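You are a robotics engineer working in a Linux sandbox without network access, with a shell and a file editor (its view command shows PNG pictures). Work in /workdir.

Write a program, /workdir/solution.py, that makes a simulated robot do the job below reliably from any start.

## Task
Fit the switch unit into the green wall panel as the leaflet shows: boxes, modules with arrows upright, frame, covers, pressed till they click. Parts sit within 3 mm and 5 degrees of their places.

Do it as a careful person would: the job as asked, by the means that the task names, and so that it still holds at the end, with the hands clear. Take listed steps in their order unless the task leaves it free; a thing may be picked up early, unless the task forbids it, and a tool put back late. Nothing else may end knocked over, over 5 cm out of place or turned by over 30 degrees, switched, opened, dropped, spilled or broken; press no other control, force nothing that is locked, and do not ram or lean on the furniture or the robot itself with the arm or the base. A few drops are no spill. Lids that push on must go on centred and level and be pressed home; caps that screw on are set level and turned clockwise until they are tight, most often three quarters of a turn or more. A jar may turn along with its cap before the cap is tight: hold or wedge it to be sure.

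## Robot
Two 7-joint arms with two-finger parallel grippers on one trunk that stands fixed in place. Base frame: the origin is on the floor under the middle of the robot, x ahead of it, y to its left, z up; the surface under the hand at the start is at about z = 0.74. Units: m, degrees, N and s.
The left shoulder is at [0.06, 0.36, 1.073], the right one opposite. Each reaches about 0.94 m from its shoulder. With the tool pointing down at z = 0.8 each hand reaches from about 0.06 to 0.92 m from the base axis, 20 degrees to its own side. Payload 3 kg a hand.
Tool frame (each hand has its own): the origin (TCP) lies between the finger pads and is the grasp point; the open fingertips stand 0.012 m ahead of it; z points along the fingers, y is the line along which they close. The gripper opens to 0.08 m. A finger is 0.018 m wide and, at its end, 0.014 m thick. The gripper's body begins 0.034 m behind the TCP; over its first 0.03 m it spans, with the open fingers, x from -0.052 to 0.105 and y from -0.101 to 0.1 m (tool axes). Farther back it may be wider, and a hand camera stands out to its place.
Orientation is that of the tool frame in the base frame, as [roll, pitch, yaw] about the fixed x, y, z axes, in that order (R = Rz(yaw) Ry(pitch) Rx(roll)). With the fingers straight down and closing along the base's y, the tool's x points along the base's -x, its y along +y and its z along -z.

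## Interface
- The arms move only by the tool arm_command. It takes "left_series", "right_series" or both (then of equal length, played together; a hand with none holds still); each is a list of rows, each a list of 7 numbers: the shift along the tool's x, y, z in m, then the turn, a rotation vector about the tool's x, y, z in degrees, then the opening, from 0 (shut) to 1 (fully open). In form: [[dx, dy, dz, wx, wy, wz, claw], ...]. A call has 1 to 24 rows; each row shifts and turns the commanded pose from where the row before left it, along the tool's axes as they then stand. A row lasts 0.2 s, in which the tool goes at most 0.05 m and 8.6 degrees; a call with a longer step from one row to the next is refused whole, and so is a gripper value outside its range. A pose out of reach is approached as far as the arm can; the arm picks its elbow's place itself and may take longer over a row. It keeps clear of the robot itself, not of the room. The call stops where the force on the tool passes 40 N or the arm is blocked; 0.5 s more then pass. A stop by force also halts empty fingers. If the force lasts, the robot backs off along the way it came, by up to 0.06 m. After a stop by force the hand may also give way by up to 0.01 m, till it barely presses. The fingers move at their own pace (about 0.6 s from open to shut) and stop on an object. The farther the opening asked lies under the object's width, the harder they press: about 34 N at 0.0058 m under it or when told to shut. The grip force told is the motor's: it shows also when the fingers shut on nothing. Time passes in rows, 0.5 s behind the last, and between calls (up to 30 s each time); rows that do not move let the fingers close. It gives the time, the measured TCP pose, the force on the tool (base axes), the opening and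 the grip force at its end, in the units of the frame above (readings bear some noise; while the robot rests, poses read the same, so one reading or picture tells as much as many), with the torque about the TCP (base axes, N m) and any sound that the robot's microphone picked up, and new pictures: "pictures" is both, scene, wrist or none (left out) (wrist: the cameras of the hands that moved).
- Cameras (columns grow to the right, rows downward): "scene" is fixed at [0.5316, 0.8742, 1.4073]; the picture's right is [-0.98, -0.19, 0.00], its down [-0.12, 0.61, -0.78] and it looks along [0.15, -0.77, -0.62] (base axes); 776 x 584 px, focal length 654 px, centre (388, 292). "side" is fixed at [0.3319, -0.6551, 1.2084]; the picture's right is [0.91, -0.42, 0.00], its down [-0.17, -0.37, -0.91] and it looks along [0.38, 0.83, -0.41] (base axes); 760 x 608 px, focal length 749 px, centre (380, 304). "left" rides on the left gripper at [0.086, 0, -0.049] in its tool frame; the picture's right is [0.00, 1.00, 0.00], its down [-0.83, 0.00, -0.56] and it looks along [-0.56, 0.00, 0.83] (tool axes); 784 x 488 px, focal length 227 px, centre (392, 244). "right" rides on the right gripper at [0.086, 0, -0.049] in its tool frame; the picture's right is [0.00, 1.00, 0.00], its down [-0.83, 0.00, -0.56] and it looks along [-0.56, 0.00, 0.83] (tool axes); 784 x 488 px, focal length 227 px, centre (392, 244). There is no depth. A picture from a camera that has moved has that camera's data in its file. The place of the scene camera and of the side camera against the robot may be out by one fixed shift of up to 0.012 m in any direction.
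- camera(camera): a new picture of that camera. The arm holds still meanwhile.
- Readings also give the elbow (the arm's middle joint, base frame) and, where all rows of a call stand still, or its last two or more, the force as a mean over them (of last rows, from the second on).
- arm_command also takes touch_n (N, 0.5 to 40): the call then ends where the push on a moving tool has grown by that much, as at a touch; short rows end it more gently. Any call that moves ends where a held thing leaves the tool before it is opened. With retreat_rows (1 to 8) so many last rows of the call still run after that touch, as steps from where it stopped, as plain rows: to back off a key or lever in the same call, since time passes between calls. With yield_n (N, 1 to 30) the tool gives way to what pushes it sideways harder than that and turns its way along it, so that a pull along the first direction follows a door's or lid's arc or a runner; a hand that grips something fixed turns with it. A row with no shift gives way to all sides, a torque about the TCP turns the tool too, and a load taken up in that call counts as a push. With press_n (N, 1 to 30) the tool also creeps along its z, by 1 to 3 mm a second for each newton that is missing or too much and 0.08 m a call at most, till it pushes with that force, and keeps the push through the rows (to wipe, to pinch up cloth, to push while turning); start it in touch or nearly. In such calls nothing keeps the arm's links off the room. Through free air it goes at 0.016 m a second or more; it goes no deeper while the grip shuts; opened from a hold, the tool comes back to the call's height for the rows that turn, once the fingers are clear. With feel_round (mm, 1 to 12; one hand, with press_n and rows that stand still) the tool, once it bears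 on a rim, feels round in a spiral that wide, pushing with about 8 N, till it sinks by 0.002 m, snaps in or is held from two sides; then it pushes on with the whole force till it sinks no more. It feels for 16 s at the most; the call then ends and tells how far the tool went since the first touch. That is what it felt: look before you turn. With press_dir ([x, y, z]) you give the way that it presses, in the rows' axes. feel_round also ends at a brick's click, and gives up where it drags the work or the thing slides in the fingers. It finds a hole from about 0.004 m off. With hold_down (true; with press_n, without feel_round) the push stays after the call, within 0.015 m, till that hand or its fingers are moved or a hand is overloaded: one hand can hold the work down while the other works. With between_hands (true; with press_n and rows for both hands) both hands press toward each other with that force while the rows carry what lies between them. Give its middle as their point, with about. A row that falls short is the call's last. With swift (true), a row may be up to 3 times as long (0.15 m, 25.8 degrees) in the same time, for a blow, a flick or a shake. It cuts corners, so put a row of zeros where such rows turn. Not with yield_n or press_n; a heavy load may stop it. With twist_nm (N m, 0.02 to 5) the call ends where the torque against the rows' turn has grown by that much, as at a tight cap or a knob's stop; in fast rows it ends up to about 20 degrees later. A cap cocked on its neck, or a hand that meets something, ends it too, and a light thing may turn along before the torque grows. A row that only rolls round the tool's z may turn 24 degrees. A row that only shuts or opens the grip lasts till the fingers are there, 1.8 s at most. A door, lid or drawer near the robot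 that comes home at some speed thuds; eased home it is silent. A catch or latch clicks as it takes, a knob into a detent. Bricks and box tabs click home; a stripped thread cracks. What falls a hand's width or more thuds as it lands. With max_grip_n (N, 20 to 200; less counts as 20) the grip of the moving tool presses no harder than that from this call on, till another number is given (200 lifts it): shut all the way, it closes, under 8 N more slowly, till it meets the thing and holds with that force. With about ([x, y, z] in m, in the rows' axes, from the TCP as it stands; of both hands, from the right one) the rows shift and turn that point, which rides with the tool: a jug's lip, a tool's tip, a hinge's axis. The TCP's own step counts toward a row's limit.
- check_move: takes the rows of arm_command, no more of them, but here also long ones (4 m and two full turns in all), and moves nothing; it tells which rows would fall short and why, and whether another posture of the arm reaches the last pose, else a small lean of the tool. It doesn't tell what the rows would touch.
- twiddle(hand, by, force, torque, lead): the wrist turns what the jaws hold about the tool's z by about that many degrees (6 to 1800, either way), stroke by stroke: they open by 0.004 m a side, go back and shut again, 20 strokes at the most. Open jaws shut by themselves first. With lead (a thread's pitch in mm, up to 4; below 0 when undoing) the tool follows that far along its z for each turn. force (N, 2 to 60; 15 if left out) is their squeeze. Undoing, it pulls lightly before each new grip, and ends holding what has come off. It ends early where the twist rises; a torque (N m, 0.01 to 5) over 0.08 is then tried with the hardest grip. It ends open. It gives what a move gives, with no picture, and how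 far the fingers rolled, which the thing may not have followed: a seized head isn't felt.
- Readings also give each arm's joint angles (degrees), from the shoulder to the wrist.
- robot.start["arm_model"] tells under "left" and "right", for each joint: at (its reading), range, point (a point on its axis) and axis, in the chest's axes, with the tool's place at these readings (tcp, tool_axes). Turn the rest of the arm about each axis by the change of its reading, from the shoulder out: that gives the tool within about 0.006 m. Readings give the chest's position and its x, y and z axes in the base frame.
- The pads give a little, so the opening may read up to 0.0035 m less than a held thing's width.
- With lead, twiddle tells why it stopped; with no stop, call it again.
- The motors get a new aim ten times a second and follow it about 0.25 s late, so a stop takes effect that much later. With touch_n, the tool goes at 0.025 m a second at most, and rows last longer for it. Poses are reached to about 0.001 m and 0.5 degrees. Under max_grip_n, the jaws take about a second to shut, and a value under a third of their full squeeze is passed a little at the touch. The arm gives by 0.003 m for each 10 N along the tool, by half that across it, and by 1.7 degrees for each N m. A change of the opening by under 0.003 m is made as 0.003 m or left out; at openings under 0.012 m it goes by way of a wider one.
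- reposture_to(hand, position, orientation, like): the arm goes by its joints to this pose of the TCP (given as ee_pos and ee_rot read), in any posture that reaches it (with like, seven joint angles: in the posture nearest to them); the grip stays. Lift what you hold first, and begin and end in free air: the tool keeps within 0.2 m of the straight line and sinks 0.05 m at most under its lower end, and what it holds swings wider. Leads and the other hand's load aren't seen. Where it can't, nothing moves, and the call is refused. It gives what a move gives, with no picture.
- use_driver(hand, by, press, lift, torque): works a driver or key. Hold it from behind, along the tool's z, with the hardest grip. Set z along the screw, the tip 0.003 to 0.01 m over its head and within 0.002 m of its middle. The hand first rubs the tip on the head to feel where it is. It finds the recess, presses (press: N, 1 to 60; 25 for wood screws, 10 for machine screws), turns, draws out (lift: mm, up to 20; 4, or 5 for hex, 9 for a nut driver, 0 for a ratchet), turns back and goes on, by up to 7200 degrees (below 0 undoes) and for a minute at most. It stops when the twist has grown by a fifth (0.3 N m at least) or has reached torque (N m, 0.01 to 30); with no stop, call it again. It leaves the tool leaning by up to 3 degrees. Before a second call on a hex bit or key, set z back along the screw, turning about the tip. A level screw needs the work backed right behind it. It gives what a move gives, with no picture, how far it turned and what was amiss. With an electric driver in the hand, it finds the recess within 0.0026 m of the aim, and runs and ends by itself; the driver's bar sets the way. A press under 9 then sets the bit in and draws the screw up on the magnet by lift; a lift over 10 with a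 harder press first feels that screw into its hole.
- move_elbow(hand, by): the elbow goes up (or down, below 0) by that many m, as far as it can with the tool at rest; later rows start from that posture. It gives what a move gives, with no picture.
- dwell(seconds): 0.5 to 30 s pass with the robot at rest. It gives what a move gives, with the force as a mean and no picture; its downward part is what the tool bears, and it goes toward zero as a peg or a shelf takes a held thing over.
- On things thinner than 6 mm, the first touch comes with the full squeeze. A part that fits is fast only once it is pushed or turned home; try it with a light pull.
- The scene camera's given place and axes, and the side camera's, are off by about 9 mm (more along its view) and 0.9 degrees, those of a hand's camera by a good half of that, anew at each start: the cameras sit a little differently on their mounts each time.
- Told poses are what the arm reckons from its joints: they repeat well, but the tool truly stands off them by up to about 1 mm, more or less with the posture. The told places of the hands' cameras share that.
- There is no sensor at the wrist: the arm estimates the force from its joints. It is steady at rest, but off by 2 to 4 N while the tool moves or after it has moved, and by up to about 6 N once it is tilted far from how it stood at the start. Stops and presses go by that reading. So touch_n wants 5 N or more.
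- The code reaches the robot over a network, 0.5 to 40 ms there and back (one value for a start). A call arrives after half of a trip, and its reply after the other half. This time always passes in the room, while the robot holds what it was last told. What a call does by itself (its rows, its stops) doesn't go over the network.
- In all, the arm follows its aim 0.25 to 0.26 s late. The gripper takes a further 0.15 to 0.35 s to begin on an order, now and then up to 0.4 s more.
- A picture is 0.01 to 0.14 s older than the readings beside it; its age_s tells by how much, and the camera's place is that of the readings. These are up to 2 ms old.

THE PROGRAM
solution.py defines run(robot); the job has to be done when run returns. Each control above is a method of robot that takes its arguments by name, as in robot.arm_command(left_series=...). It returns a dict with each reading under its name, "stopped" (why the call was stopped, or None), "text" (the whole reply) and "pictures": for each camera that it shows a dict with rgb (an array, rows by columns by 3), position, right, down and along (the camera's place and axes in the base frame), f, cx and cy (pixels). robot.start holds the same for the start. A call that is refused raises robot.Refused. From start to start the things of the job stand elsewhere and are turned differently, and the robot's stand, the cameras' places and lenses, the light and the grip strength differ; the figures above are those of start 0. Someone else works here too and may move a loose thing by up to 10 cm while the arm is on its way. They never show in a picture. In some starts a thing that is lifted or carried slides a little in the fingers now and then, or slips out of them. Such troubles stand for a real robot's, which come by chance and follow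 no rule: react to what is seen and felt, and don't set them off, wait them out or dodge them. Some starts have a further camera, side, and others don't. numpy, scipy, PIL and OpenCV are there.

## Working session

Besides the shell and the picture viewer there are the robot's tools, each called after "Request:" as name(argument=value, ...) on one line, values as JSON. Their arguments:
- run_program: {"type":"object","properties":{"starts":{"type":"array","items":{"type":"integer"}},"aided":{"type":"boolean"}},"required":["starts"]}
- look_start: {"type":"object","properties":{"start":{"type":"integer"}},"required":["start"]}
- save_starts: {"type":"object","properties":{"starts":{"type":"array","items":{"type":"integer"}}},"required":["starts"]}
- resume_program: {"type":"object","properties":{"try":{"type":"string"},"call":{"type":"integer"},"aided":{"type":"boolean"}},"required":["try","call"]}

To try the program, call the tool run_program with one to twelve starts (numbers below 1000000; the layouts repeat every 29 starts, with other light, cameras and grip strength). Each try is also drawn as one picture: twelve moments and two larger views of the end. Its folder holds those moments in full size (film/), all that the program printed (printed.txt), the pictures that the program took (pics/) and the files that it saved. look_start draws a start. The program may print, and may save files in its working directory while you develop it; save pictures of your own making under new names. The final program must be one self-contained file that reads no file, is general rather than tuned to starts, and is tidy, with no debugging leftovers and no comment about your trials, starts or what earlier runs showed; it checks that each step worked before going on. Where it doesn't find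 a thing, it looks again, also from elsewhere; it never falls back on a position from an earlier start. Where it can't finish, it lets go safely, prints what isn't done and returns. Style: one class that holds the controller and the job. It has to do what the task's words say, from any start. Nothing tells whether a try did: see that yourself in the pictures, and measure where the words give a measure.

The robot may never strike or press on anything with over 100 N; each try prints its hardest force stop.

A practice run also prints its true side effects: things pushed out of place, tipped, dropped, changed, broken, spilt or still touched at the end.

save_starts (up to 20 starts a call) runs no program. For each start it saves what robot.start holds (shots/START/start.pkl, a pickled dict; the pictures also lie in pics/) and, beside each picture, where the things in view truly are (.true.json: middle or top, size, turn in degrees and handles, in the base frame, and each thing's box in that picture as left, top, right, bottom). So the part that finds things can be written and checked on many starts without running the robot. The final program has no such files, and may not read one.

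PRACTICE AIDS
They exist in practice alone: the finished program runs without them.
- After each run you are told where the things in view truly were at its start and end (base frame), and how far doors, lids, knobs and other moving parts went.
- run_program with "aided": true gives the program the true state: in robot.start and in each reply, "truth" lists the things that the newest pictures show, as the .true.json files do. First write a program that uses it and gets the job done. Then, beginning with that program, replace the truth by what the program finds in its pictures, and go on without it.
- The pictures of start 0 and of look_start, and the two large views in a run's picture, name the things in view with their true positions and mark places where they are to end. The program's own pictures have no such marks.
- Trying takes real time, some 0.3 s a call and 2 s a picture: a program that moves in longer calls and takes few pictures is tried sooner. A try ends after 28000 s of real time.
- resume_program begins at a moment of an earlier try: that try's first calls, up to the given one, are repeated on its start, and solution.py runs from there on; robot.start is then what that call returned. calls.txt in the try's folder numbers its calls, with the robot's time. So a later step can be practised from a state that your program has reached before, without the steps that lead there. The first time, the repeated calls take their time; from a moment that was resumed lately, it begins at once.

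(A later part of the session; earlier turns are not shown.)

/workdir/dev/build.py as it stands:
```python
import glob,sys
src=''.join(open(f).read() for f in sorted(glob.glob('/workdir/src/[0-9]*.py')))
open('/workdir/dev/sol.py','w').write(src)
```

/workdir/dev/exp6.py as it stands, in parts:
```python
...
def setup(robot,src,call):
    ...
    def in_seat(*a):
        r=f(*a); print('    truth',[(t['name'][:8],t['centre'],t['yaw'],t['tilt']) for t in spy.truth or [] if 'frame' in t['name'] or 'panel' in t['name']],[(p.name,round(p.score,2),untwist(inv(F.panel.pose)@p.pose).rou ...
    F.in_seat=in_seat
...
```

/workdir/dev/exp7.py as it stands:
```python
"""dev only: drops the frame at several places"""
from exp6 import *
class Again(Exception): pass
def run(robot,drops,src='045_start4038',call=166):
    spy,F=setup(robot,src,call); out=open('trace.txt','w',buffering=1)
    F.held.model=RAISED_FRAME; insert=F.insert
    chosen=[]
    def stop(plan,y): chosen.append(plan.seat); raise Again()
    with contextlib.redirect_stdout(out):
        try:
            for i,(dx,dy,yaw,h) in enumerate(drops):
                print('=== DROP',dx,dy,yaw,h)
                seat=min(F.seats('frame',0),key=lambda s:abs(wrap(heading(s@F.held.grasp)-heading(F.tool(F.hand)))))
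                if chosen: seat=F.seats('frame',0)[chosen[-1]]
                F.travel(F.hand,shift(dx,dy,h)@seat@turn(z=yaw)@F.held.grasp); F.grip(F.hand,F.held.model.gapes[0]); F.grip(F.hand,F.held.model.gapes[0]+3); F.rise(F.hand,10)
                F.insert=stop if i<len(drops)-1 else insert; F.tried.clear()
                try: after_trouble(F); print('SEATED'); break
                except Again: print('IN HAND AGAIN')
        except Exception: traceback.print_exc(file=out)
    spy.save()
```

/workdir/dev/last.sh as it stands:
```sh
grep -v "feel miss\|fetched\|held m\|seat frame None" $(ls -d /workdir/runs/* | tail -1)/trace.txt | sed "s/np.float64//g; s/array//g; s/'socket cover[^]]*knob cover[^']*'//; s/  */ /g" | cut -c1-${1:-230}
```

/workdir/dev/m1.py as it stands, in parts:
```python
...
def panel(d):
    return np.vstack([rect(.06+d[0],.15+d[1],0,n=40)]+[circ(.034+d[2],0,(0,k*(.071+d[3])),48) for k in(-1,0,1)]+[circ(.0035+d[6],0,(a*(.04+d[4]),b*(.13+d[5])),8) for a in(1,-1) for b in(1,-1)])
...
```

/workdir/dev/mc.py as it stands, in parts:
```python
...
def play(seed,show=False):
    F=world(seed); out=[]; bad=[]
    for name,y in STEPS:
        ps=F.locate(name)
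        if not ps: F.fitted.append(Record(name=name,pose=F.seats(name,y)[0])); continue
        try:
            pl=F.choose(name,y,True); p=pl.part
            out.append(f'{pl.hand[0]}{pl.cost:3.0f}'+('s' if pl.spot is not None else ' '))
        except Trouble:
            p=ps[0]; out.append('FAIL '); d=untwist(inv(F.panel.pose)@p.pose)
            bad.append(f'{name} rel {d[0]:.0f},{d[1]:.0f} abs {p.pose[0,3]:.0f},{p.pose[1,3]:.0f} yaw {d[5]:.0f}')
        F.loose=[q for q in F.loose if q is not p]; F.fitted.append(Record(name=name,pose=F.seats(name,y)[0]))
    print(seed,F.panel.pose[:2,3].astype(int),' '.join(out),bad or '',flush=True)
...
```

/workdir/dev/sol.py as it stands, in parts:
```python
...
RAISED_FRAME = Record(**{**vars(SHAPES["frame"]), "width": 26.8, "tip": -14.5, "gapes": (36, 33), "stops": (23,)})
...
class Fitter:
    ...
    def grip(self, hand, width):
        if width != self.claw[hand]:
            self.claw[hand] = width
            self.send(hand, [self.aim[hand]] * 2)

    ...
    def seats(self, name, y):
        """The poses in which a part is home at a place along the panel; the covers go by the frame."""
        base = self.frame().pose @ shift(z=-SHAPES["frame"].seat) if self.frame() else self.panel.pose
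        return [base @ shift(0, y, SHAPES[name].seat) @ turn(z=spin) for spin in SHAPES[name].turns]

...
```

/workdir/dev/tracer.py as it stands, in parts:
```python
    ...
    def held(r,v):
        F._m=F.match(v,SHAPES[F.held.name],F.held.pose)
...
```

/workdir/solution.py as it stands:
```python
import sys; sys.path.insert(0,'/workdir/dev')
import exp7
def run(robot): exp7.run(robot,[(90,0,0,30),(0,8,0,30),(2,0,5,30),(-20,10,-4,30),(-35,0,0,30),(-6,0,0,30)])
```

Request:
resume_program(try="runs/045_start4038", call=166, aided=true)

```text
start 4038: the program ran to its end; ended at 695 s after 99 calls; force stops 0; side effects: none; picture: runs/052_start4038/film.png
truly, at the start (base frame, m): grey triple frame middle [0.8, 0.05, 0.764], turned -90.0 degrees; orange cavity box middle [0.625, 0.267, 0.775], turned -90.0 degrees; orange cavity box middle [0.625, 0.37, 0.775], turned -90.0 degrees; orange cavity box middle [0.73, 0.267, 0.775], turned -90.0 degrees; black switch module middle [0.541, -0.289, 0.76], turned -5.0 degrees; rocker cover middle [0.793, 0.368, 0.761], turned -180.0 degrees; blue dimmer module middle [0.769, -0.179, 0.772], turned 128.0 degrees; knob cover middle [0.749, -0.297, 0.764], turned 44.0 degrees; red socket module middle [0.527, -0.083, 0.76], turned 118.0 degrees; socket cover middle [0.844, 0.222, 0.761], turned 119.0 degrees; green wall panel middle [0.65, 0.05, 0.784], turned -90.0 degrees; switch kit board middle [0.71, 0.05, 0.75], turned -90.0 degrees
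truly, at the end (base frame, m): grey triple frame middle [0.652, 0.049, 0.824], turned -90.0 degrees; orange cavity box middle [0.651, 0.12, 0.794], turned -95.0 degrees; orange cavity box middle [0.651, 0.049, 0.794], turned -119.0 degrees; orange cavity box middle [0.652, -0.022, 0.794], turned -117.0 degrees; black switch module middle [0.651, 0.12, 0.811], turned -90.0 degrees; rocker cover middle [0.793, 0.368, 0.761], turned -180.0 degrees; blue dimmer module middle [0.651, 0.049, 0.811], turned -90.0 degrees; knob cover middle [0.749, -0.297, 0.764], turned 44.0 degrees; red socket module middle [0.652, -0.022, 0.811], turned -90.0 degrees; socket cover middle [0.844, 0.222, 0.761], turned 119.0 degrees; green wall panel middle [0.651, 0.049, 0.784], turned -90.0 degrees; switch kit board middle [0.71, 0.05, 0.75], turned -90.0 degrees; switch unit leaflet middle [1.007, -0.013, 0.873], turned -92.0 degrees
```

```bash
cd /workdir && bash dev/last.sh
```

```text
=== DROP 90 0 0 30
Trying again: resumed.
 truth [('grey tri', [0.752, 0.05, 0.764], -90.0, 11), ('green wa', [0.651, 0.049, 0.784], -90.0, 0)] [('upturned frame', (0.5), ([118.6, 1.2, -56.3, 1. , 15.8, 0.9]))]
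[13 405s] survey ('left', ['frame'], 0, 250) ['frame 0.87 748,51,768 y-0 t10', ]
[13 405s] PLAN frame 0.0 left (180, 35.5) lean 20 cost 33 gape 26 
[15 439s] confirm True frame 1.06 750.35 50.08 768.42 yaw -0.2 tilt 10.6
IN HAND AGAIN
=== DROP 0 8 0 30
Trying again: resumed.
 truth [('grey tri', [0.661, 0.058, 0.835], -89.0, 0), ('green wa', [0.651, 0.049, 0.784], -90.0, 0)] [('frame', (0.68), ([ 9.1, 8.9, 23.4, -0.2, 0.2, 0.5]))]
[29 490s] PLAN frame 0.0 left (0, -35.5) lean 0 cost 14 gape 24 
[31 494s] confirm True frame 0.93 660.79 57.98 839.45 yaw 0.2 tilt 0.2
IN HAND AGAIN
=== DROP 2 0 5 30
Trying again: resumed.
 truth [('grey tri', [0.651, 0.051, 0.835], -84.0, 0), ('green wa', [0.651, 0.049, 0.784], -90.0, 0)] [('frame', (0.77), ([ 0.2, 2.4, 23.5, -0.2, 0. , 5.4]))]
[44 532s] PLAN frame 0.0 left (0, -35.5) lean 0 cost 14 gape 24 
[46 536s] confirm True frame 0.98 651.11 51.97 839.56 yaw 5.1 tilt 0.2
IN HAND AGAIN
=== DROP -20 10 -4 30
Trying again: resumed.
 truth [('grey tri', [0.628, 0.059, 0.834], -90.0, 19), ('green wa', [0.651, 0.049, 0.784], -90.0, 0)] [('frame', (0.7), ([-25.1, 10.1, 21.7, -0. , -18.8, -0.2]))]
[59 578s] PLAN frame 0.0 left (180, -35.5) lean 0 cost 18 gape 26 
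[62 586s] confirm True frame 0.90 626.65 59.45 837.89 yaw -0.3 tilt 19.0
IN HAND AGAIN
=== DROP -35 0 0 30
Trying again: resumed.
 truth [('grey tri', [0.54, 0.04, 0.752], -87.0, 9), ('green wa', [0.651, 0.049, 0.784], -90.0, 0)] [('frame', (0.82), ([-111.1, -8. , -60.5, -0.4, -9. , 2.4]))]
[77 632s] PLAN frame 0.0 left (0, 35.5) lean 0 cost 17 gape 26 
[79 636s] confirm True frame 1.12 539.36 40.74 755.73 yaw 2.2 tilt 9.2
IN HAND AGAIN
=== DROP -6 0 0 30
Trying again: resumed.
 truth [('grey tri', [0.642, 0.049, 0.83], -90.0, 13), ('green wa', [0.651, 0.049, 0.784], -90.0, 0)] [('frame', (0.72), ([-10.5, 0.1, 18.5, -0.1, -13.1, -0.6]))]
SHOVE 0.72 [-10.5 0.1 18.5 -0.1 -13.1 -0.6]
[99 695s] seat frame ('0.84 0.52 -0.03 -0.08 -0.06 -0.19', 0.93)
 truth [('grey tri', [0.652, 0.049, 0.824], -90.0, 0), ('green wa', [0.651, 0.049, 0.784], -90.0, 0)] []
SEATED
```

```bash
cd /workdir/dev && python3 - <<'E'
s=open('exp7.py').read()
s=s.replace("F.held.model=RAISED_FRAME; insert=F.insert","name,y=F.todo[0]; F.held.model=RAISED_FRAME if name=='frame' else F.held.model; insert=F.insert")
s=s.replace("F.seats('frame',0)","F.seats(name,y)").replace("F.grip(F.hand,F.held.model.gapes[0]+3)","F.grip(F.hand,min(80,F.held.model.gapes[0]+3))")
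open('exp7.py','w').write(s)
s=open('exp6.py').read()
s=s.replace("if 'frame' in t['name'] or 'panel' in t['name']]","if F.todo[0][0] in t['name']]").replace("if 'frame' in p.name]","if F.todo[0][0].split()[-1] in p.name and norm((p.pose-F.panel.pose)[:3,3])<200]")
open('exp6.py','w').write(s)
E
cd ..; printf "import sys; sys.path.insert(0,'/workdir/dev')\nimport exp7\ndef run(robot): exp7.run(robot,[(30,20,10,27),(0,35,0,27),(15,0,0,27),(0,-14,0,27),(8,8,5,27),(7,0,0,27),(0,4,0,27),(-3,0,4,27)],call=181)\n" > solution.py
```

```text
(no output)
```

Request:
resume_program(try="runs/045_start4038", call=181, aided=true)

```text
start 4038: the program ran to its end; ended at 726 s after 150 calls; force stops 0; side effects: none; picture: runs/053_start4038/film.png
truly, at the start (base frame, m): grey triple frame middle [0.8, 0.05, 0.764], turned -90.0 degrees; orange cavity box middle [0.625, 0.267, 0.775], turned -90.0 degrees; orange cavity box middle [0.625, 0.37, 0.775], turned -90.0 degrees; orange cavity box middle [0.73, 0.267, 0.775], turned -90.0 degrees; black switch module middle [0.541, -0.289, 0.76], turned -5.0 degrees; rocker cover middle [0.793, 0.368, 0.761], turned -180.0 degrees; blue dimmer module middle [0.769, -0.179, 0.772], turned 128.0 degrees; knob cover middle [0.749, -0.297, 0.764], turned 44.0 degrees; red socket module middle [0.527, -0.083, 0.76], turned 118.0 degrees; socket cover middle [0.844, 0.222, 0.761], turned 119.0 degrees; green wall panel middle [0.65, 0.05, 0.784], turned -90.0 degrees; switch kit board middle [0.71, 0.05, 0.75], turned -90.0 degrees
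truly, at the end (base frame, m): grey triple frame middle [0.652, 0.05, 0.824], turned -90.0 degrees; orange cavity box middle [0.651, 0.12, 0.794], turned -95.0 degrees; orange cavity box middle [0.651, 0.049, 0.794], turned -119.0 degrees; orange cavity box middle [0.652, -0.022, 0.794], turned -117.0 degrees; black switch module middle [0.651, 0.12, 0.811], turned -90.0 degrees; rocker cover middle [0.793, 0.368, 0.761], turned -180.0 degrees; blue dimmer module middle [0.651, 0.049, 0.811], turned -90.0 degrees; knob cover middle [0.749, -0.297, 0.764], turned 44.0 degrees; red socket module middle [0.652, -0.022, 0.811], turned -90.0 degrees; socket cover middle [0.652, -0.022, 0.831], turned 90.0 degrees; green wall panel middle [0.651, 0.049, 0.784], turned -90.0 degrees; switch kit board middle [0.71, 0.05, 0.75], turned -90.0 degrees; switch unit leaflet middle [1.007, -0.013, 0.873], turned -92.0 degrees
```

```bash
cd /workdir && bash dev/last.sh
```

```text
=== DROP 30 20 10 27
Trying again: resumed.
[9 372s] seat socket cover None
 truth [('socket c', [0.683, 0.0, 0.839], 100.0, 7)] []
[12 390s] survey ('left', ['cover'], 0, 250) ['rocker cover 0.72 794,368,764 y-90 t1', 'knob cover 0.70 749,-297,765 y43 t1']
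[17 419s] survey ('right', ['cover'], 0, 250) ['rocker cover 0.72 794,368,764 y-90 t1', 'knob cover 0.70 749,-297,765 y43 t1', 'socket cover 0.54 683,0,842 y10 t7']
[17 419s] PLAN socket cover -71.0 right (90, 0) lean 0 cost 2 gape 70 
[19 439s] confirm True socket cover 1.03 683.06 0.88 842.28 yaw 9.5 tilt 6.6
IN HAND AGAIN
=== DROP 0 35 0 27
Trying again: resumed.
[31 466s] seat socket cover None
 truth [('socket c', [0.651, 0.012, 0.84], 90.0, 0)] []
[34 484s] survey ('right', ['cover'], 0, 250) []
[34 484s] PLAN socket cover -71.0 right (90, 0) lean 0 cost 4 gape 70 
[36 502s] confirm True socket cover 1.09 651.48 11.92 843.37 yaw -0.6 tilt 0.2
IN HAND AGAIN
=== DROP 15 0 0 27
Trying again: resumed.
[48 528s] seat socket cover None
 truth [('socket c', [0.67, -0.024, 0.839], 93.0, 3)] [('socket cover', (0.74), ([ 19. , -72.9, 25.1, 0.1, 2.9, 2.7]))]
[48 528s] PLAN socket cover -71.0 right (90, 0) lean 0 cost 11 gape 70 
[50 534s] confirm True socket cover 1.02 670.49 -23.52 842.08 yaw 2.8 tilt 3.5
IN HAND AGAIN
=== DROP 0 -14 0 27
Trying again: resumed.
[62 559s] seat socket cover None
 truth [('socket c', [0.652, -0.039, 0.839], 91.0, 3)] [('socket cover', (0.83), ([ -0. , -88.1, 25.5, 3.5, -0.1, 0.2]))]
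[62 559s] PLAN socket cover -71.0 right (180, 0) lean 0 cost 9 gape 70 
[65 567s] confirm True socket cover 1.03 651.97 -38.67 842.24 yaw 0.3 tilt 3.5
IN HAND AGAIN
=== DROP 8 8 5 27
Trying again: resumed.
[78 596s] seat socket cover None
 truth [('socket c', [0.659, -0.013, 0.84], 95.0, 3)] [('socket cover', (0.73), ([ 7.4, -61.8, 25.9, -1.9, 2. , 5.2]))]
[78 596s] PLAN socket cover -71.0 right (90, 0) lean 0 cost 11 gape 70 
[80 601s] confirm True socket cover 1.07 659.27 -12.39 843.20 yaw 5.2 tilt 2.9
IN HAND AGAIN
=== DROP 7 0 0 27
Trying again: resumed.
[92 628s] seat socket cover None
 truth [('socket c', [0.664, -0.022, 0.839], 91.0, 3)] [('socket cover', (0.71), ([ 12.2, -71.1, 25.8, 0.1, 2.6, 0.3]))]
[92 628s] PLAN socket cover -71.0 right (90, 0) lean 0 cost 8 gape 70 
[94 634s] confirm True socket cover 1.00 663.92 -22.08 842.52 yaw 0.4 tilt 3.0
IN HAND AGAIN
=== DROP 0 4 0 27
Trying again: resumed.
[106 659s] seat socket cover None
 truth [('socket c', [0.653, -0.015, 0.839], 90.0, 3)] [('socket cover', (0.85), ([ 1.1, -64.1, 25.6, -0.2, 4.3, 179.4]))]
[106 659s] PLAN socket cover -71.0 right (270, 0) lean 0 cost 9 gape 70 
[108 664s] confirm True socket cover 1.05 652.89 -15.15 842.24 yaw 179.8 tilt 2.9
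IN HAND AGAIN
=== DROP -3 0 4 27
Trying again: resumed.
[120 689s] seat socket cover None
 truth [('socket c', [0.645, -0.022, 0.839], 91.0, 3)] [('socket cover', np.float32(0.88), ([ -7.2, -70.5, 25.8, 0.4, -2.8, 0.7]))]
[120 689s] PLAN socket cover -71.0 right (180, 0) lean 0 cost 11 gape 70 
[123 697s] confirm True socket cover 0.92 644.27 -21.01 842.35 yaw 0.6 tilt 2.4
[142 717s] seat socket cover ('-0.00 -0.53 1.32 0.03 0.48 0.05', 0.84)
 truth [('socket c', [0.652, -0.022, 0.832], 90.0, 0)] []
 call 145 t 721.5 | stopped in row 4 (right hand): the force on the tool changed by as much as was asked; the commanded pose now l []
 call 149 t 724.3 | ['heard: snap']
[149 724s] push 1 F [-6.3 -2.7 17.6] z 846.9
[150 726s] seat socket cover ('0.11 -0.88 0.25 0.15 0.35 -0.06', 0.82)
 truth [('socket c', [0.652, -0.022, 0.831], 90.0, 0)] []
SEATED
```

```bash
cd /workdir && grep -A1 "fetched" runs/045_start4038/trace.txt | grep "held" | cut -c1-12 | tr '\n' ' '; sed -i 's/grep -v "feel miss/grep -v "resumed\\|seat .* None\\|changed by as much\\|feel miss/' dev/last.sh; printf "import sys; sys.path.insert(0,'/workdir/dev')\nimport exp7\ndef run(robot): exp7.run(robot,[(0,30,10,27),(0,-40,0,27),(10,-15,20,27),(0,-8,0,27),(0,7,0,27),(25,0,0,27),(5,3,3,27)],call=322)\n" > solution.py
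```

```text
[28 135s]    [48 164s]    [68 191s]    [92 228s]    [115 258s]   [140 289s]   [166 326s]   [181 347s]   [208 382s]   [322 498s]   
```

Request:
resume_program(try="runs/045_start4038", call=322, aided=true)

```text
start 4038: the program ran to its end; ended at 943 s after 218 calls; force stops 0; side effects: none; picture: runs/054_start4038/film.png
truly, at the start (base frame, m): grey triple frame middle [0.8, 0.05, 0.764], turned -90.0 degrees; orange cavity box middle [0.625, 0.267, 0.775], turned -90.0 degrees; orange cavity box middle [0.625, 0.37, 0.775], turned -90.0 degrees; orange cavity box middle [0.73, 0.267, 0.775], turned -90.0 degrees; black switch module middle [0.541, -0.289, 0.76], turned -5.0 degrees; rocker cover middle [0.793, 0.368, 0.761], turned -180.0 degrees; blue dimmer module middle [0.769, -0.179, 0.772], turned 128.0 degrees; knob cover middle [0.749, -0.297, 0.764], turned 44.0 degrees; red socket module middle [0.527, -0.083, 0.76], turned 118.0 degrees; socket cover middle [0.844, 0.222, 0.761], turned 119.0 degrees; green wall panel middle [0.65, 0.05, 0.784], turned -90.0 degrees; switch kit board middle [0.71, 0.05, 0.75], turned -90.0 degrees
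truly, at the end (base frame, m): grey triple frame middle [0.652, 0.048, 0.824], turned -89.0 degrees; orange cavity box middle [0.651, 0.119, 0.794], turned -95.0 degrees; orange cavity box middle [0.652, 0.048, 0.794], turned -119.0 degrees; orange cavity box middle [0.652, -0.023, 0.794], turned -117.0 degrees; black switch module middle [0.651, 0.119, 0.811], turned -90.0 degrees; rocker cover middle [0.651, 0.119, 0.83], turned -89.0 degrees; blue dimmer module middle [0.652, 0.048, 0.811], turned -90.0 degrees; knob cover middle [0.652, 0.048, 0.834], turned -90.0 degrees; red socket module middle [0.652, -0.023, 0.811], turned -90.0 degrees; socket cover middle [0.652, -0.023, 0.831], turned 90.0 degrees; green wall panel middle [0.652, 0.048, 0.784], turned -90.0 degrees; switch kit board middle [0.71, 0.05, 0.75], turned -90.0 degrees; switch unit leaflet middle [1.007, -0.013, 0.873], turned -92.0 degrees
```

```bash
cd /workdir && bash dev/last.sh 180
```

```text
=== DROP 0 30 10 27
 truth [('knob cov', [0.649, 0.076, 0.847], 100.0, 7)] [('knob cover', (0.66), ([-1.6, 28.6, 29.8, 3.4, -5.1, 9. ]))]
[8 520s] PLAN knob cover 0.0 right (90, 0) lean 0 cost 10 gape 70 
[10 526s] confirm True knob cover 0.97 649.05 76.47 847.33 yaw 11.0 tilt 6.6
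IN HAND AGAIN
=== DROP 0 -40 0 27
 truth [('knob cov', [0.651, 0.011, 0.848], 84.0, 11)] []
[25 571s] survey ('right', ['cover'], 0, 250) ['knob cover 0.59 650,11,849 y-7 t12']
[25 571s] PLAN knob cover 0.0 right (90, 0) lean 0 cost 4 gape 70 
[27 588s] confirm True knob cover 0.74 650.63 11.25 848.70 yaw -6.3 tilt 10.7
IN HAND AGAIN
=== DROP 10 -15 20 27
 truth [('knob cov', [0.664, 0.035, 0.845], 102.0, 4)] [('knob cover', (0.68), ([ 12.5, -12.7, 28.2, -5.3, -0.2, 11.2]))]
[39 618s] PLAN knob cover 0.0 right (90, 0) lean 0 cost 7 gape 70 
[41 623s] confirm True knob cover 0.94 663.87 35.07 845.27 yaw 12.3 tilt 3.5
IN HAND AGAIN
=== DROP 0 -8 0 27
 truth [('knob cov', [0.652, 0.039, 0.842], 90.0, 3)] [('knob cover', (0.77), ([-0.4, -8.8, 26.5, 2.3, 0.6, -0.5]))]
[53 647s] PLAN knob cover 0.0 right (90, 0) lean 0 cost 8 gape 70 
[55 653s] confirm True knob cover 0.89 651.77 39.11 842.05 yaw -0.4 tilt 3.1
IN HAND AGAIN
=== DROP 0 7 0 27
 truth [('knob cov', [0.651, 0.059, 0.842], 92.0, 3)] [('knob cover', (0.75), ([-0.7, 11.4, 26.1, -3.9, 0.3, 1.3]))]
[67 681s] PLAN knob cover 0.0 right (90, 0) lean 0 cost 9 gape 70 
[69 686s] confirm True knob cover 1.00 651.53 59.07 842.08 yaw 2.4 tilt 2.5
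IN HAND AGAIN
=== DROP 25 0 0 27
 truth [('knob cov', [0.81, 0.055, 0.764], -177.0, 180)] [('upturned cover', (0.74), ([157. , 5.7, -38.8, -0. , 0.1, 2.5]))]
[81 712s] PLAN knob cover 0.0 left (180, 0) lean 10 cost 16 gape 70 
[85 733s] confirm True upturned cover 1.11 810.42 55.59 775.46 yaw 1.8 tilt 0.2
 call 91 t 744.1 | stopped (left hand): the held thing left the tool; the commanded pose is now the measured one ['heard: thud']
Trying again: the left hand was stopped: stopped (left hand): the held thing left the tool; the commanded pose is now the measured one.
 truth [('knob cov', [0.81, 0.055, 0.764], -177.0, 180)] []
[96 762s] PLAN knob cover 0.0 left (180, 0) lean 0 cost 0 gape 70 
[98 777s] confirm True upturned cover 1.11 355.22 8.41 763.56 yaw 40.1 tilt 0.3
[123 826s] PLAN knob cover 0.0 right (90, 0) lean 0 cost 2 gape 70 
[125 832s] confirm True knob cover 0.83 460.77 48.83 752.47 yaw 0.4 tilt 0.1
IN HAND AGAIN
=== DROP 5 3 3 27
 truth [('knob cov', [0.661, 0.044, 0.842], -86.0, 3)] [('knob cover', (0.62), ([ 9. , -3.3, 26.6, 1.3, 2.9, 3.8]))]
[137 861s] PLAN knob cover 0.0 right (90, 0) lean 0 cost 11 gape 70 
[139 867s] confirm True knob cover 0.98 660.95 44.59 842.57 yaw 4.3 tilt 3.7
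[209 934s] seat knob cover ('-0.63 0.24 1.33 0.23 0.43 -0.13', 0.71)
 truth [('knob cov', [0.652, 0.048, 0.835], -90.0, 0)] []
 call 217 t 941.3 | ['heard: snap']
[217 941s] push 1 F [-5.8 -5.6 20.5] z 857.7
[218 943s] seat knob cover ('-0.49 0.10 0.29 0.05 0.30 -0.30', 0.79)
 truth [('knob cov', [0.652, 0.048, 0.834], -90.0, 0)] []
SEATED
```

```bash
cd /workdir && sed -n '/DROP 5 3 3/,$p' runs/054_start4038/trace.txt | grep -v "changed by as" | sed "s/  */ /g" | cut -c1-170 | head -50
```

```text
=== DROP 5 3 3 27
Trying again: resumed.
[137 861s] seat knob cover None
 truth [('knob cov', [0.661, 0.044, 0.842], -86.0, 3)] [('knob cover', np.float64(0.62), array([ 9. , -3.3, 26.6, 1.3, 2.9, 3.8]))]
[137 861s] PLAN knob cover 0.0 right (90, 0) lean 0 cost 11 gape 70 
[139 867s] confirm True knob cover 0.98 660.95 44.59 842.57 yaw 4.3 tilt 3.7
[141 870s] feel miss 0.6 0.59 -0.06 0.04 F [ 0.5 -0.5 0. ]
[143 873s] fetched op 54.4
[144 874s] held m0.80 in tool 0.28 -0.13 10.22 | on panel 0.25 -0.73 38.84 -0.82 0.07 0.25 | panel m0.84 651.52 48.22 816.14 0.01 0.20 0.46
[145 875s] held m0.85 in tool 0.39 -0.10 10.19 | on panel -0.40 -0.45 32.76 -0.40 0.40 0.69 | panel m0.82 651.74 48.15 816.35 -0.00 0.22 0.36
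[148 878s] feel miss 0.8 -0.59 -0.52 -0.12 F [-0.3 0.7 -0.2]
[149 879s] held m0.85 in tool 0.52 -0.07 10.06 | on panel -0.81 -0.39 26.81 -0.21 0.26 0.31 | panel m0.82 651.73 47.96 816.22 0.02 0.17 0.46
[152 882s] feel miss 7.1 0.17 0.50 7.03 F [-0.4 -0.2 -0.5]
[153 883s] held m0.88 in tool 0.47 -0.11 10.09 | on panel -0.46 -0.41 34.16 -0.30 -0.18 0.50 | panel m0.83 651.60 48.16 816.14 0.00 0.16 0.35
[158 887s] feel miss 0.5 0.32 -0.16 0.38 F [-0.1 -0.8 1.2]
[159 888s] held m0.88 in tool 0.45 -0.09 10.10 | on panel -0.06 -0.01 27.16 -0.12 -0.02 0.32 | panel m0.82 651.75 48.19 816.43 -0.04 0.22 0.44
[161 890s] feel miss 6.5 0.15 -0.04 6.49 F [-0.2 -0.3 1.4]
[162 891s] held m0.85 in tool 0.34 -0.18 10.18 | on panel -0.24 0.41 34.91 0.06 -0.18 0.20 | panel m0.84 651.69 48.11 816.20 -0.01 0.22 0.41
[167 895s] feel miss 1.2 -0.27 -1.03 -0.56 F [ 0.3 -1.7 -0.5]
[168 896s] held m0.90 in tool 0.46 -0.09 10.05 | on panel 0.18 -0.90 26.86 -0.17 0.19 0.62 | panel m0.83 651.68 48.17 816.09 0.01 0.20 0.44
[171 899s] feel miss 7.1 -0.16 0.14 7.08 F [-0.1 -0.2 -0.4]
[172 900s] held m0.87 in tool 0.48 -0.06 10.06 | on panel 0.19 0.38 34.09 0.13 0.18 0.59 | panel m0.82 651.63 48.04 816.34 -0.04 0.19 0.43
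[177 904s] feel miss 0.7 -0.03 0.70 -0.18 F [0.5 0.4 0.5]
[178 905s] held m0.89 in tool 0.44 -0.07 10.07 | on panel -0.78 0.91 26.98 0.14 0.21 0.64 | panel m0.82 651.62 48.18 816.13 -0.03 0.22 0.44
[183 910s] feel miss 8.4 -0.41 0.22 8.42 F [-0.1 0.2 0.1]
[184 911s] held m0.87 in tool 0.48 -0.05 10.00 | on panel 0.07 -0.03 34.01 -0.32 -0.21 0.64 | panel m0.84 651.72 48.03 816.19 0.01 0.18 0.44
[189 915s] feel miss 0.3 0.06 -0.21 -0.17 F [-0.1 -0.4 -1.4]
[190 916s] held m0.89 in tool 0.49 -0.05 10.02 | on panel -0.06 0.64 26.72 0.04 -0.36 0.27 | panel m0.82 651.92 48.14 816.36 0.03 0.16 0.40
[195 920s] feel miss 6.8 0.61 0.10 6.75 F [0.5 0.2 1. ]
[196 921s] held m0.87 in tool 0.44 -0.10 10.07 | on panel -0.56 0.50 33.99 0.14 -0.09 0.26 | panel m0.82 651.89 48.18 816.24 -0.05 0.16 0.33
[201 925s] feel miss 0.3 0.23 -0.25 0.02 F [ 0.1 0.5 -0.6]
[202 926s] held m0.87 in tool 0.44 -0.10 10.05 | on panel 0.56 -0.40 27.08 0.48 0.10 0.29 | panel m0.82 651.86 48.26 816.16 -0.03 0.17 0.39
[207 931s] feel miss 2.4 -0.21 0.24 2.41 F [-1. 0.4 1.2]
[209 934s] seat knob cover ('-0.63 0.24 1.33 0.23 0.43 -0.13', 0.71)
 truth [('knob cov', [0.652, 0.048, 0.835], -90.0, 0)] []
[212 938s] feel miss 13.2 -0.29 -0.19 13.20 F [ 0.3 -0.2 -0.1]
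 call 217 t 941.3 | ['heard: snap']
[217 941s] push 1 F [-5.8 -5.6 20.5] z 857.7
[218 943s] seat knob cover ('-0.49 0.10 0.29 0.05 0.30 -0.30', 0.79)
 truth [('knob cov', [0.652, 0.048, 0.834], -90.0, 0)] []
SEATED
```

```bash
cd /workdir && printf "import sys; sys.path.insert(0,'/workdir/dev')\nimport exp7\ndef run(robot): exp7.run(robot,[(0,30,0,43),(20,-15,10,43),(0,12,0,43),(-12,0,0,43),(0,0,20,43),(4,4,8,43)],call=140)\n" > solution.py
```

```text
(no output)
```

Request:
resume_program(try="runs/045_start4038", call=140, aided=true)

```text
start 4038: the program ran to its end; ended at 510 s after 110 calls; force stops 0; side effects: none; picture: runs/055_start4038/film.png
truly, at the start (base frame, m): grey triple frame middle [0.8, 0.05, 0.764], turned -90.0 degrees; orange cavity box middle [0.625, 0.267, 0.775], turned -90.0 degrees; orange cavity box middle [0.625, 0.37, 0.775], turned -90.0 degrees; orange cavity box middle [0.73, 0.267, 0.775], turned -90.0 degrees; black switch module middle [0.541, -0.289, 0.76], turned -5.0 degrees; rocker cover middle [0.793, 0.368, 0.761], turned -180.0 degrees; blue dimmer module middle [0.769, -0.179, 0.772], turned 128.0 degrees; knob cover middle [0.749, -0.297, 0.764], turned 44.0 degrees; red socket module middle [0.527, -0.083, 0.76], turned 118.0 degrees; socket cover middle [0.844, 0.222, 0.761], turned 119.0 degrees; green wall panel middle [0.65, 0.05, 0.784], turned -90.0 degrees; switch kit board middle [0.71, 0.05, 0.75], turned -90.0 degrees
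truly, at the end (base frame, m): grey triple frame middle [0.8, 0.05, 0.764], turned -90.0 degrees; orange cavity box middle [0.65, 0.119, 0.794], turned -95.0 degrees; orange cavity box middle [0.65, 0.048, 0.794], turned -120.0 degrees; orange cavity box middle [0.65, -0.023, 0.794], turned -117.0 degrees; black switch module middle [0.65, 0.119, 0.811], turned -90.0 degrees; rocker cover middle [0.793, 0.368, 0.761], turned -180.0 degrees; blue dimmer module middle [0.65, 0.048, 0.811], turned -91.0 degrees; knob cover middle [0.749, -0.297, 0.764], turned 44.0 degrees; red socket module middle [0.65, -0.023, 0.811], turned -90.0 degrees; socket cover middle [0.844, 0.222, 0.761], turned 119.0 degrees; green wall panel middle [0.65, 0.048, 0.784], turned -90.0 degrees; switch kit board middle [0.71, 0.05, 0.75], turned -90.0 degrees; switch unit leaflet middle [1.007, -0.013, 0.873], turned -92.0 degrees
```

```bash
cd /workdir && bash dev/last.sh 170 | sed "s/\] survey \((.*)\) .*/] survey \1/" | head -70
```

```text
=== DROP 0 30 0 43
 truth [('red sock', [0.65, -0.022, 0.812], -96.0, 0)] [('socket module', 0.84, ([ 1. , -71. , 1.8, 0.3, -0.6, -5.8]))]
[10 313s] PLAN socket module -71.0 right (90, 0) lean 0 cost 19 gape 62 
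[12 319s] confirm True socket module 0.85 650.21 -21.62 819.90 yaw -6.1 tilt 0.9
IN HAND AGAIN
=== DROP 20 -15 10 43
 truth [('red sock', [0.65, -0.022, 0.812], -98.0, 0)] [('socket module', 0.82, ([ 0.7, -70.6, 2. , 0.4, -0.7, -7.7]))]
[25 346s] PLAN socket module -71.0 right (90, 0) lean 0 cost 19 gape 62 
[27 351s] confirm True socket module 0.85 649.80 -21.23 819.44 yaw -8.1 tilt 1.0
IN HAND AGAIN
=== DROP 0 12 0 43
 truth [('red sock', [0.65, -0.022, 0.812], -101.0, 0)] [('socket module', 0.81, ([ 0.7, -70.9, 1.9, 0.4, -0.8, -10.2]))]
[40 379s] PLAN socket module -71.0 right (90, 0) lean 0 cost 19 gape 62 
[42 384s] confirm True socket module 0.84 649.83 -21.54 819.67 yaw -10.6 tilt 0.8
IN HAND AGAIN
=== DROP -12 0 0 43
 truth [('red sock', [0.651, -0.019, 0.812], -116.0, 0)] [('socket module', (0.65), ([ 2.2, -67.9, 2. , 0.3, -0.3, -26.4]))]
[55 411s] PLAN socket module -71.0 right (90, 0) lean 0 cost 18 gape 62 
[57 416s] confirm True socket module 0.85 650.50 -18.78 819.63 yaw -26.5 tilt 0.8
IN HAND AGAIN
=== DROP 0 0 20 43
 truth [('red sock', [0.65, -0.022, 0.812], -70.0, 0)] [('socket module', (0.69), ([ 1.4, -71.2, 2. , -0.3, -0.8, 20.1]))]
[70 446s] PLAN socket module -71.0 right (90, 0) lean 0 cost 19 gape 50 
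[72 452s] confirm True socket module 0.82 649.67 -21.61 819.73 yaw 19.9 tilt 1.2
IN HAND AGAIN
=== DROP 4 4 8 43
 truth [('red sock', [0.65, -0.022, 0.812], -77.0, 0)] [('socket module', 0.8, ([ 0.9, -70.5, 1.6, -0.3, -1. , 12.7]))]
[86 480s] PLAN socket module -71.0 right (90, 0) lean 0 cost 20 gape 62 
[88 486s] confirm True socket module 0.83 649.93 -21.57 819.68 yaw 13.2 tilt 1.1
 call 107 t 505.7 | ['heard: snap']
[107 506s] push 1 F [-5. -1.2 20.8] z 831.8
[110 510s] seat socket module ('-0.04 0.58 -0.65 -0.25 0.33 0.17', 0.8)
 truth [('red sock', [0.65, -0.023, 0.811], -90.0, 0)] []
SEATED
```

```bash
cd /workdir && python3 dev/build.py && cp dev/sol.py solution.py && wc solution.py && python3 -m py_compile solution.py && sed -n 1,260p solution.py
```

```text
 1477  9771 80953 solution.py
"""Fit the switch unit into the wall panel: boxes, modules, frame, covers.

Lengths are in millimetres and angles in degrees; poses are 4 x 4 matrices.
In a part's own frame x points up the wall (along a module's arrow) and z out of it.
"""
from collections import Counter
from contextlib import suppress
from itertools import islice, product
from types import SimpleNamespace as Record

import cv2
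import numpy as np
from numpy.linalg import inv, norm
from scipy.spatial.transform import Rotation


# ---------------------------------------------------------------- geometry

def shift(x=0.0, y=0.0, z=0.0):
    pose = np.eye(4)
    pose[:3, 3] = x, y, z
    return pose


def turn(x=0.0, y=0.0, z=0.0):
    """The pose that turns by a rotation vector."""
    pose = np.eye(4)
    pose[:3, :3] = cv2.Rodrigues(np.radians([float(x), float(y), float(z)]))[0]
    return pose


def twist(vector):
    return shift(*vector[:3]) @ turn(*vector[3:6])


def untwist(pose):
    return np.r_[pose[:3, 3], Rotation.from_matrix(pose[:3, :3]).as_rotvec(degrees=True)]


def apply(pose, points):
    """Points (n, 3) under one pose, or under each of a stack of poses."""
    return points @ np.swapaxes(pose[..., :3, :3], -1, -2) + pose[..., None, :3, 3]


def angle(a, b):
    return np.degrees(np.arccos(np.clip(a @ b / norm(a) / norm(b), -1, 1)))


def wrap(degrees):
    return (degrees + 180) % 360 - 180


def heading(pose):
    """How far a part or a hand is turned about the vertical."""
    return np.degrees(np.arctan2(-pose[0, 1], pose[1, 1]))


def level(pose):
    return shift(*pose[:3, 3]) @ turn(z=heading(pose))


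def best_of(results):
    """The (merit, ...) with the highest merit."""
    return max(results, key=lambda result: result[0])


def grid(xs, ys, zs):
    return np.array(list(product(xs, ys, zs)), float)


def outline(corners, z, step=4.5):
    """Samples (point, tangent) along the sides of a level polygon."""
    corners, rows = np.array(corners, float), []
    for a, b in zip(corners, np.roll(corners, -1, axis=0)):
        count = max(1, round(norm(b - a) / step))
        rows += [[*(a + (b - a) * (i + 1) / (count + 1)), z, *(b - a) / norm(b - a), 0] for i in range(count)]
    return np.array(rows)


def rectangle(a, b, z, x=0.0, y=0.0, step=4.5):
    return outline([(x + a, y + b), (x - a, y + b), (x - a, y - b), (x + a, y - b)], z, step)


def circle(radius, z, x=0.0, y=0.0):
    t = np.linspace(0, 2 * np.pi, max(8, round(radius * 1.5)), endpoint=False)
    return np.c_[x + radius * np.cos(t), y + radius * np.sin(t), 0 * t + z, -np.sin(t), np.cos(t), 0 * t]


def octagon(half, z):
    t = np.radians(np.arange(22.5, 360, 45))
    return outline(half / np.cos(t[0]) * np.c_[np.cos(t), np.sin(t)], z)


def cuboid(low, high):
    """A convex solid is a table of faces: outward normal, distance from the origin."""
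    return np.r_[np.c_[np.eye(3), high], np.c_[-np.eye(3), -np.array(low, float)]]


def prism(half, low, high, sides=4, bevel=None):
    """A regular upright solid whose sides stand at a distance from its axis; a bevel (width, height) trims its top."""
    t = np.linspace(0, 2 * np.pi, sides, endpoint=False)
    faces = [np.c_[np.cos(t), np.sin(t), 0 * t, 0 * t + half], [[0, 0, 1, high], [0, 0, -1, -low]]]
    if bevel:
        slope = bevel[0] / bevel[1]
        faces.append((faces[0] + (0, 0, slope, slope * (high - bevel[1]))) / np.hypot(1, slope))
    return np.vstack(faces)


def move_edges(pose, edges):
    return np.c_[apply(pose, edges[:, :3]), edges[:, 3:] @ pose[:3, :3].T]


def move_solids(pose, solids):
    normals = [solid[:, :3] @ pose[:3, :3].T for solid in solids]
    return [np.c_[n, solid[:, 3] + n @ pose[:3, 3]] for n, solid in zip(normals, solids)]


def hidden(points, eye, solids):
    """Which points have one of the solids between them and the eye."""
    covered = np.zeros(len(points), bool)
    for solid in solids:
        rate = (eye - points) @ solid[:, :3].T + 1e-9
        cut = (solid[:, 3] - 0.15 - points @ solid[:, :3].T) / rate
        covered |= np.where(rate < 0, cut, 0).max(1).clip(0) < np.where(rate > 0, cut, 1).min(1)
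    return covered


def gaps(points, solids):
    """For each point a lower bound of its distance from the solids; negative inside one."""
    faces, starts = np.vstack(solids), np.cumsum([0] + [len(solid) for solid in solids[:-1]])
    return np.maximum.reduceat(points.reshape(-1, 3) @ faces[:, :3].T - faces[:, 3], starts, axis=1).min(1)


def clearance(points, solids):
    return gaps(points, solids).min() if len(solids) else np.inf


# ---------------------------------------------------------------- the kit

PITCH = 71.0        # between the panel's holes
HOLES = (PITCH, 0.0, -PITCH)
STAND = 76.0        # the panel's face over the table, with its legs and the board under them


def shape(edges, solids, **facts):
    """What a camera sees of a part (edges), what fills space (solids), and how it is handled.

    half, low, high: its extent;  seat: its origin's height over the panel when it is home;
    width, tip: the gap between the fingers and the height of their tips when it is held;
    gapes: the openings to come with and to let go with;  landing: the height over the panel of what the tips meet;
    turns: the turns about z that leave it the same;  entry: how far over its seat it first meets the unit;
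    stops: the heights over its seat at which it is lined up on its way in;  proud: the most that may be pressed away;
    lean: how far the hand may lean with a firm hold;  holds: the turns and the places along y at which it is taken;
    period: the turn after which its outline repeats.
    """
    xs, ys = (np.linspace(-half - 8, half + 8, min(int(half / 3.5) + 4, 36)) for half in facts["half"])
    facts = {"holds": list(product((0, 90, 180, 270), [0])), "period": 90, **facts}
    return Record(edges=np.vstack(edges), solids=solids, field=grid(xs, ys, [0]), **facts)


def module_shape(*prints):
    slots = [rectangle(1.5, 4.5, 0, x=s * 29.8) for s in (1, -1)] + [rectangle(4.5, 1.5, 0, y=s * 29.8) for s in (1, -1)]
    edges = [rectangle(35.2, 35.2, 0), rectangle(21.2, 21.2, 0), rectangle(21.2, 21.2, 9), *slots]
    if prints:
        edges += [rectangle(19, 19, 12), outline([(17.7, 0), (11.9, 4.6), (11.9, -4.6)], 12, 3), *prints]
    solids = [prism(35.2, -1.5, 0), prism(21.2, 0, 12, bevel=(2.2, 3)), prism(27, -28, -1.5, 8)]
    return shape(edges, solids, family="module", half=(35.2, 35.2), low=-28, high=12, seat=2.2,
                 width=42.4, tip=1.0, gapes=(62, 50), landing=0, turns=(0,), entry=27, stops=(31, 5), proud=20, lean=30)


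def cover_shape(edges, solids, high, turns):
    return shape([rectangle(27.5, 27.5, z, step=step) for z, step in ((0, 4.5), (-2.2, 9), (-12, 4.5))] + edges,
                 [prism(27.5, -12, 0), *solids], family="cover", half=(27.5, 27.5), low=-12, high=high,
                 seat=17.5, width=55.0, tip=-7.5, gapes=(70, 62), landing=11.6, turns=turns,
                 entry=11, stops=(15, 9.5), proud=3.5, lean=15)


def rocker_shape():
    key = shift(z=4.1) @ turn(y=-3.5)
    edges = np.vstack([rectangle(24, 24, 0, step=6), rectangle(1.5, 6, 0, x=-16.8, step=3)])
    return cover_shape([move_edges(key, edges)], move_solids(key, [prism(24, -6, 0)]), 5.5, (0,))


def frame_shape():
    edges, solids = [rectangle(40.1, 111.1, 0), rectangle(40.1, 111.1, -9, step=9)], []
    for y in HOLES:
        edges += [rectangle(28.4, 28.4, 0, y=y, step=6), rectangle(22.1, 22.1, -7, y=y, step=6)]
    for half, top in ((28.4, 0), (22.1, -7)):
        solids += [cuboid((half, -111.1, -9), (40.1, 111.1, top)), cuboid((-40.1, -111.1, -9), (-half, 111.1, top))]
        bars = [(-111.1, -PITCH - half), (half - PITCH, -half), (half, PITCH - half), (PITCH + half, 111.1)]
        solids += [cuboid((-40.1, a, -9), (40.1, b, top)) for a, b in bars]
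    return shape(edges, solids, family="frame", half=(40.1, 111.1), low=-9, high=0, seat=12.0,
                 width=14.2, tip=-6.0, gapes=(26, 24), landing=15, turns=(0, 180), entry=12, stops=(16,), proud=9, lean=30,
                 holds=list(product((0, 180), (-PITCH / 2, PITCH / 2))), period=180)


def leaflet_shape():
    """A sheet that leans back on its stand; the origin is on the table under its middle."""
    sheet = shape([rectangle(148.5, 210, 0, step=10)], [cuboid((-149, -210, -120), (149, 210, 0))], half=(148.5, 210))
    pose = shift(z=133) @ turn(y=-63)
    return Record(edges=move_edges(pose, sheet.edges), solids=move_solids(pose, sheet.solids),
                  field=apply(pose, sheet.field), family="leaflet")


SHAPES = {
    "panel": shape([rectangle(60, 150, 0), rectangle(60, 150, -12.2)] + [circle(34.2, 0, y=y) for y in HOLES]
                   + [circle(3.75, 0, x, y) for x in (40.1, -40.1) for y in (133.4, -133.4)],
                   [cuboid((-60, -150, -64), (60, 150, 0))], family="panel", half=(60, 150), low=-64, high=0),
    "leaflet": leaflet_shape(),
    "box": shape([circle(35.25, 0), circle(31.3, 0)],
                 [prism(35.1, -1.5, 0, 24), prism(33.2, -47, -1.5, 24)], family="box", half=(35.3, 35.3),
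                 low=-47, high=0, seat=0.8, width=66.6, tip=-23.0, gapes=(80, 80), landing=4.5,
                 turns=tuple(range(0, 360, 30)), entry=46, stops=(50,), proud=20, lean=30,
                 holds=list(product(range(0, 360, 30), [0])), period=10),
    "module": module_shape(),
    "switch module": module_shape(rectangle(8.3, 7.4, 12, x=1.0)),
    "dimmer module": module_shape(circle(7.4, 12, x=1.1), circle(2.95, 12, x=1.1)),
    "socket module": module_shape(circle(2.2, 12, y=9.6), circle(2.2, 12, y=-9.6)),
    "frame": frame_shape(),
    "cover": cover_shape([], [], 0, (0,)),
    "rocker cover": rocker_shape(),
    "knob cover": cover_shape([circle(16.4, 11.8)], [prism(16.3, 0, 11.8, 24)], 12, (0, 90, 180, 270)),
    "socket cover": cover_shape([circle(23.5, 6.6), circle(19.3, 6.6), *(circle(2.55, 0.5, y=y) for y in (9.5, -9.5))],
                                [prism(23.4, 0, 0.5, 24)], 7, (0, 180)),
}


def tipped_shape(family, own, edges, **facts):
    """A part that lies on its face or its side, as a shape with z up; own is the part's frame in it."""
    model = SHAPES[family]
    facts = {"half": model.half, "holds": model.holds, "period": model.period, "turns": model.turns, "lean": 10, **facts}
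    return shape([move_edges(own, np.vstack(edges))], move_solids(own, model.solids),
                 family=family, own=own, seat=0, landing=-np.inf, **facts)


def fallen_shape(family, own, edges, **facts):
    return tipped_shape(family, own, edges, low=-34, high=35, tip=-8.0, gapes=(80, 80),
                        holds=[(0, 0), (180, 0)], period=360, turns=(0,), lean=40, **facts)


BOX_ALL_ROUND = [SHAPES["box"].edges, circle(31, -47)]
MODULE_ALL_ROUND = [SHAPES["module"].edges, rectangle(35.2, 35.2, -1.5, step=9), octagon(22.5, -28)]
TIPPED = {
    "upturned box": tipped_shape("box", shift(z=-47) @ turn(y=180), BOX_ALL_ROUND,
                                 low=-47, high=0, width=64.0, tip=-20.0, gapes=(80, 80)),
    "upturned module": tipped_shape("module", shift(z=-1.5) @ turn(y=180), MODULE_ALL_ROUND,
                                    low=-13.5, high=26.5, width=56.0, tip=8.0, gapes=(74, 66)),
    "upturned frame": tipped_shape("frame", shift(z=-9) @ turn(y=180),
                                   [rectangle(40.1, 111.1, -9), rectangle(40.1, 111.1, 0, step=9)]
                                   + [rectangle(22.1, 22.1, -9, y=y) for y in HOLES],
                                   low=-9, high=0, width=26.8, tip=-6.0, gapes=(40, 36)),
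    "upturned cover": tipped_shape("cover", shift(z=-12) @ turn(y=180),
                                   [rectangle(27.5, 27.5, z) for z in (0, -12)] + [rectangle(22.5, 22.5, -12)],
                                   low=-20, high=0, width=55.0, tip=-7.0, gapes=(70, 62)),
    "fallen box": fallen_shape("box", shift(x=13) @ turn(y=90), BOX_ALL_ROUND, width=66.0),
    "fallen module": fallen_shape("module", turn(y=72), MODULE_ALL_ROUND, width=70.4),
}
SHAPES.update(TIPPED)

# Where the frame lies on its rests, the fingers can reach right through it for a firmer hold.
```

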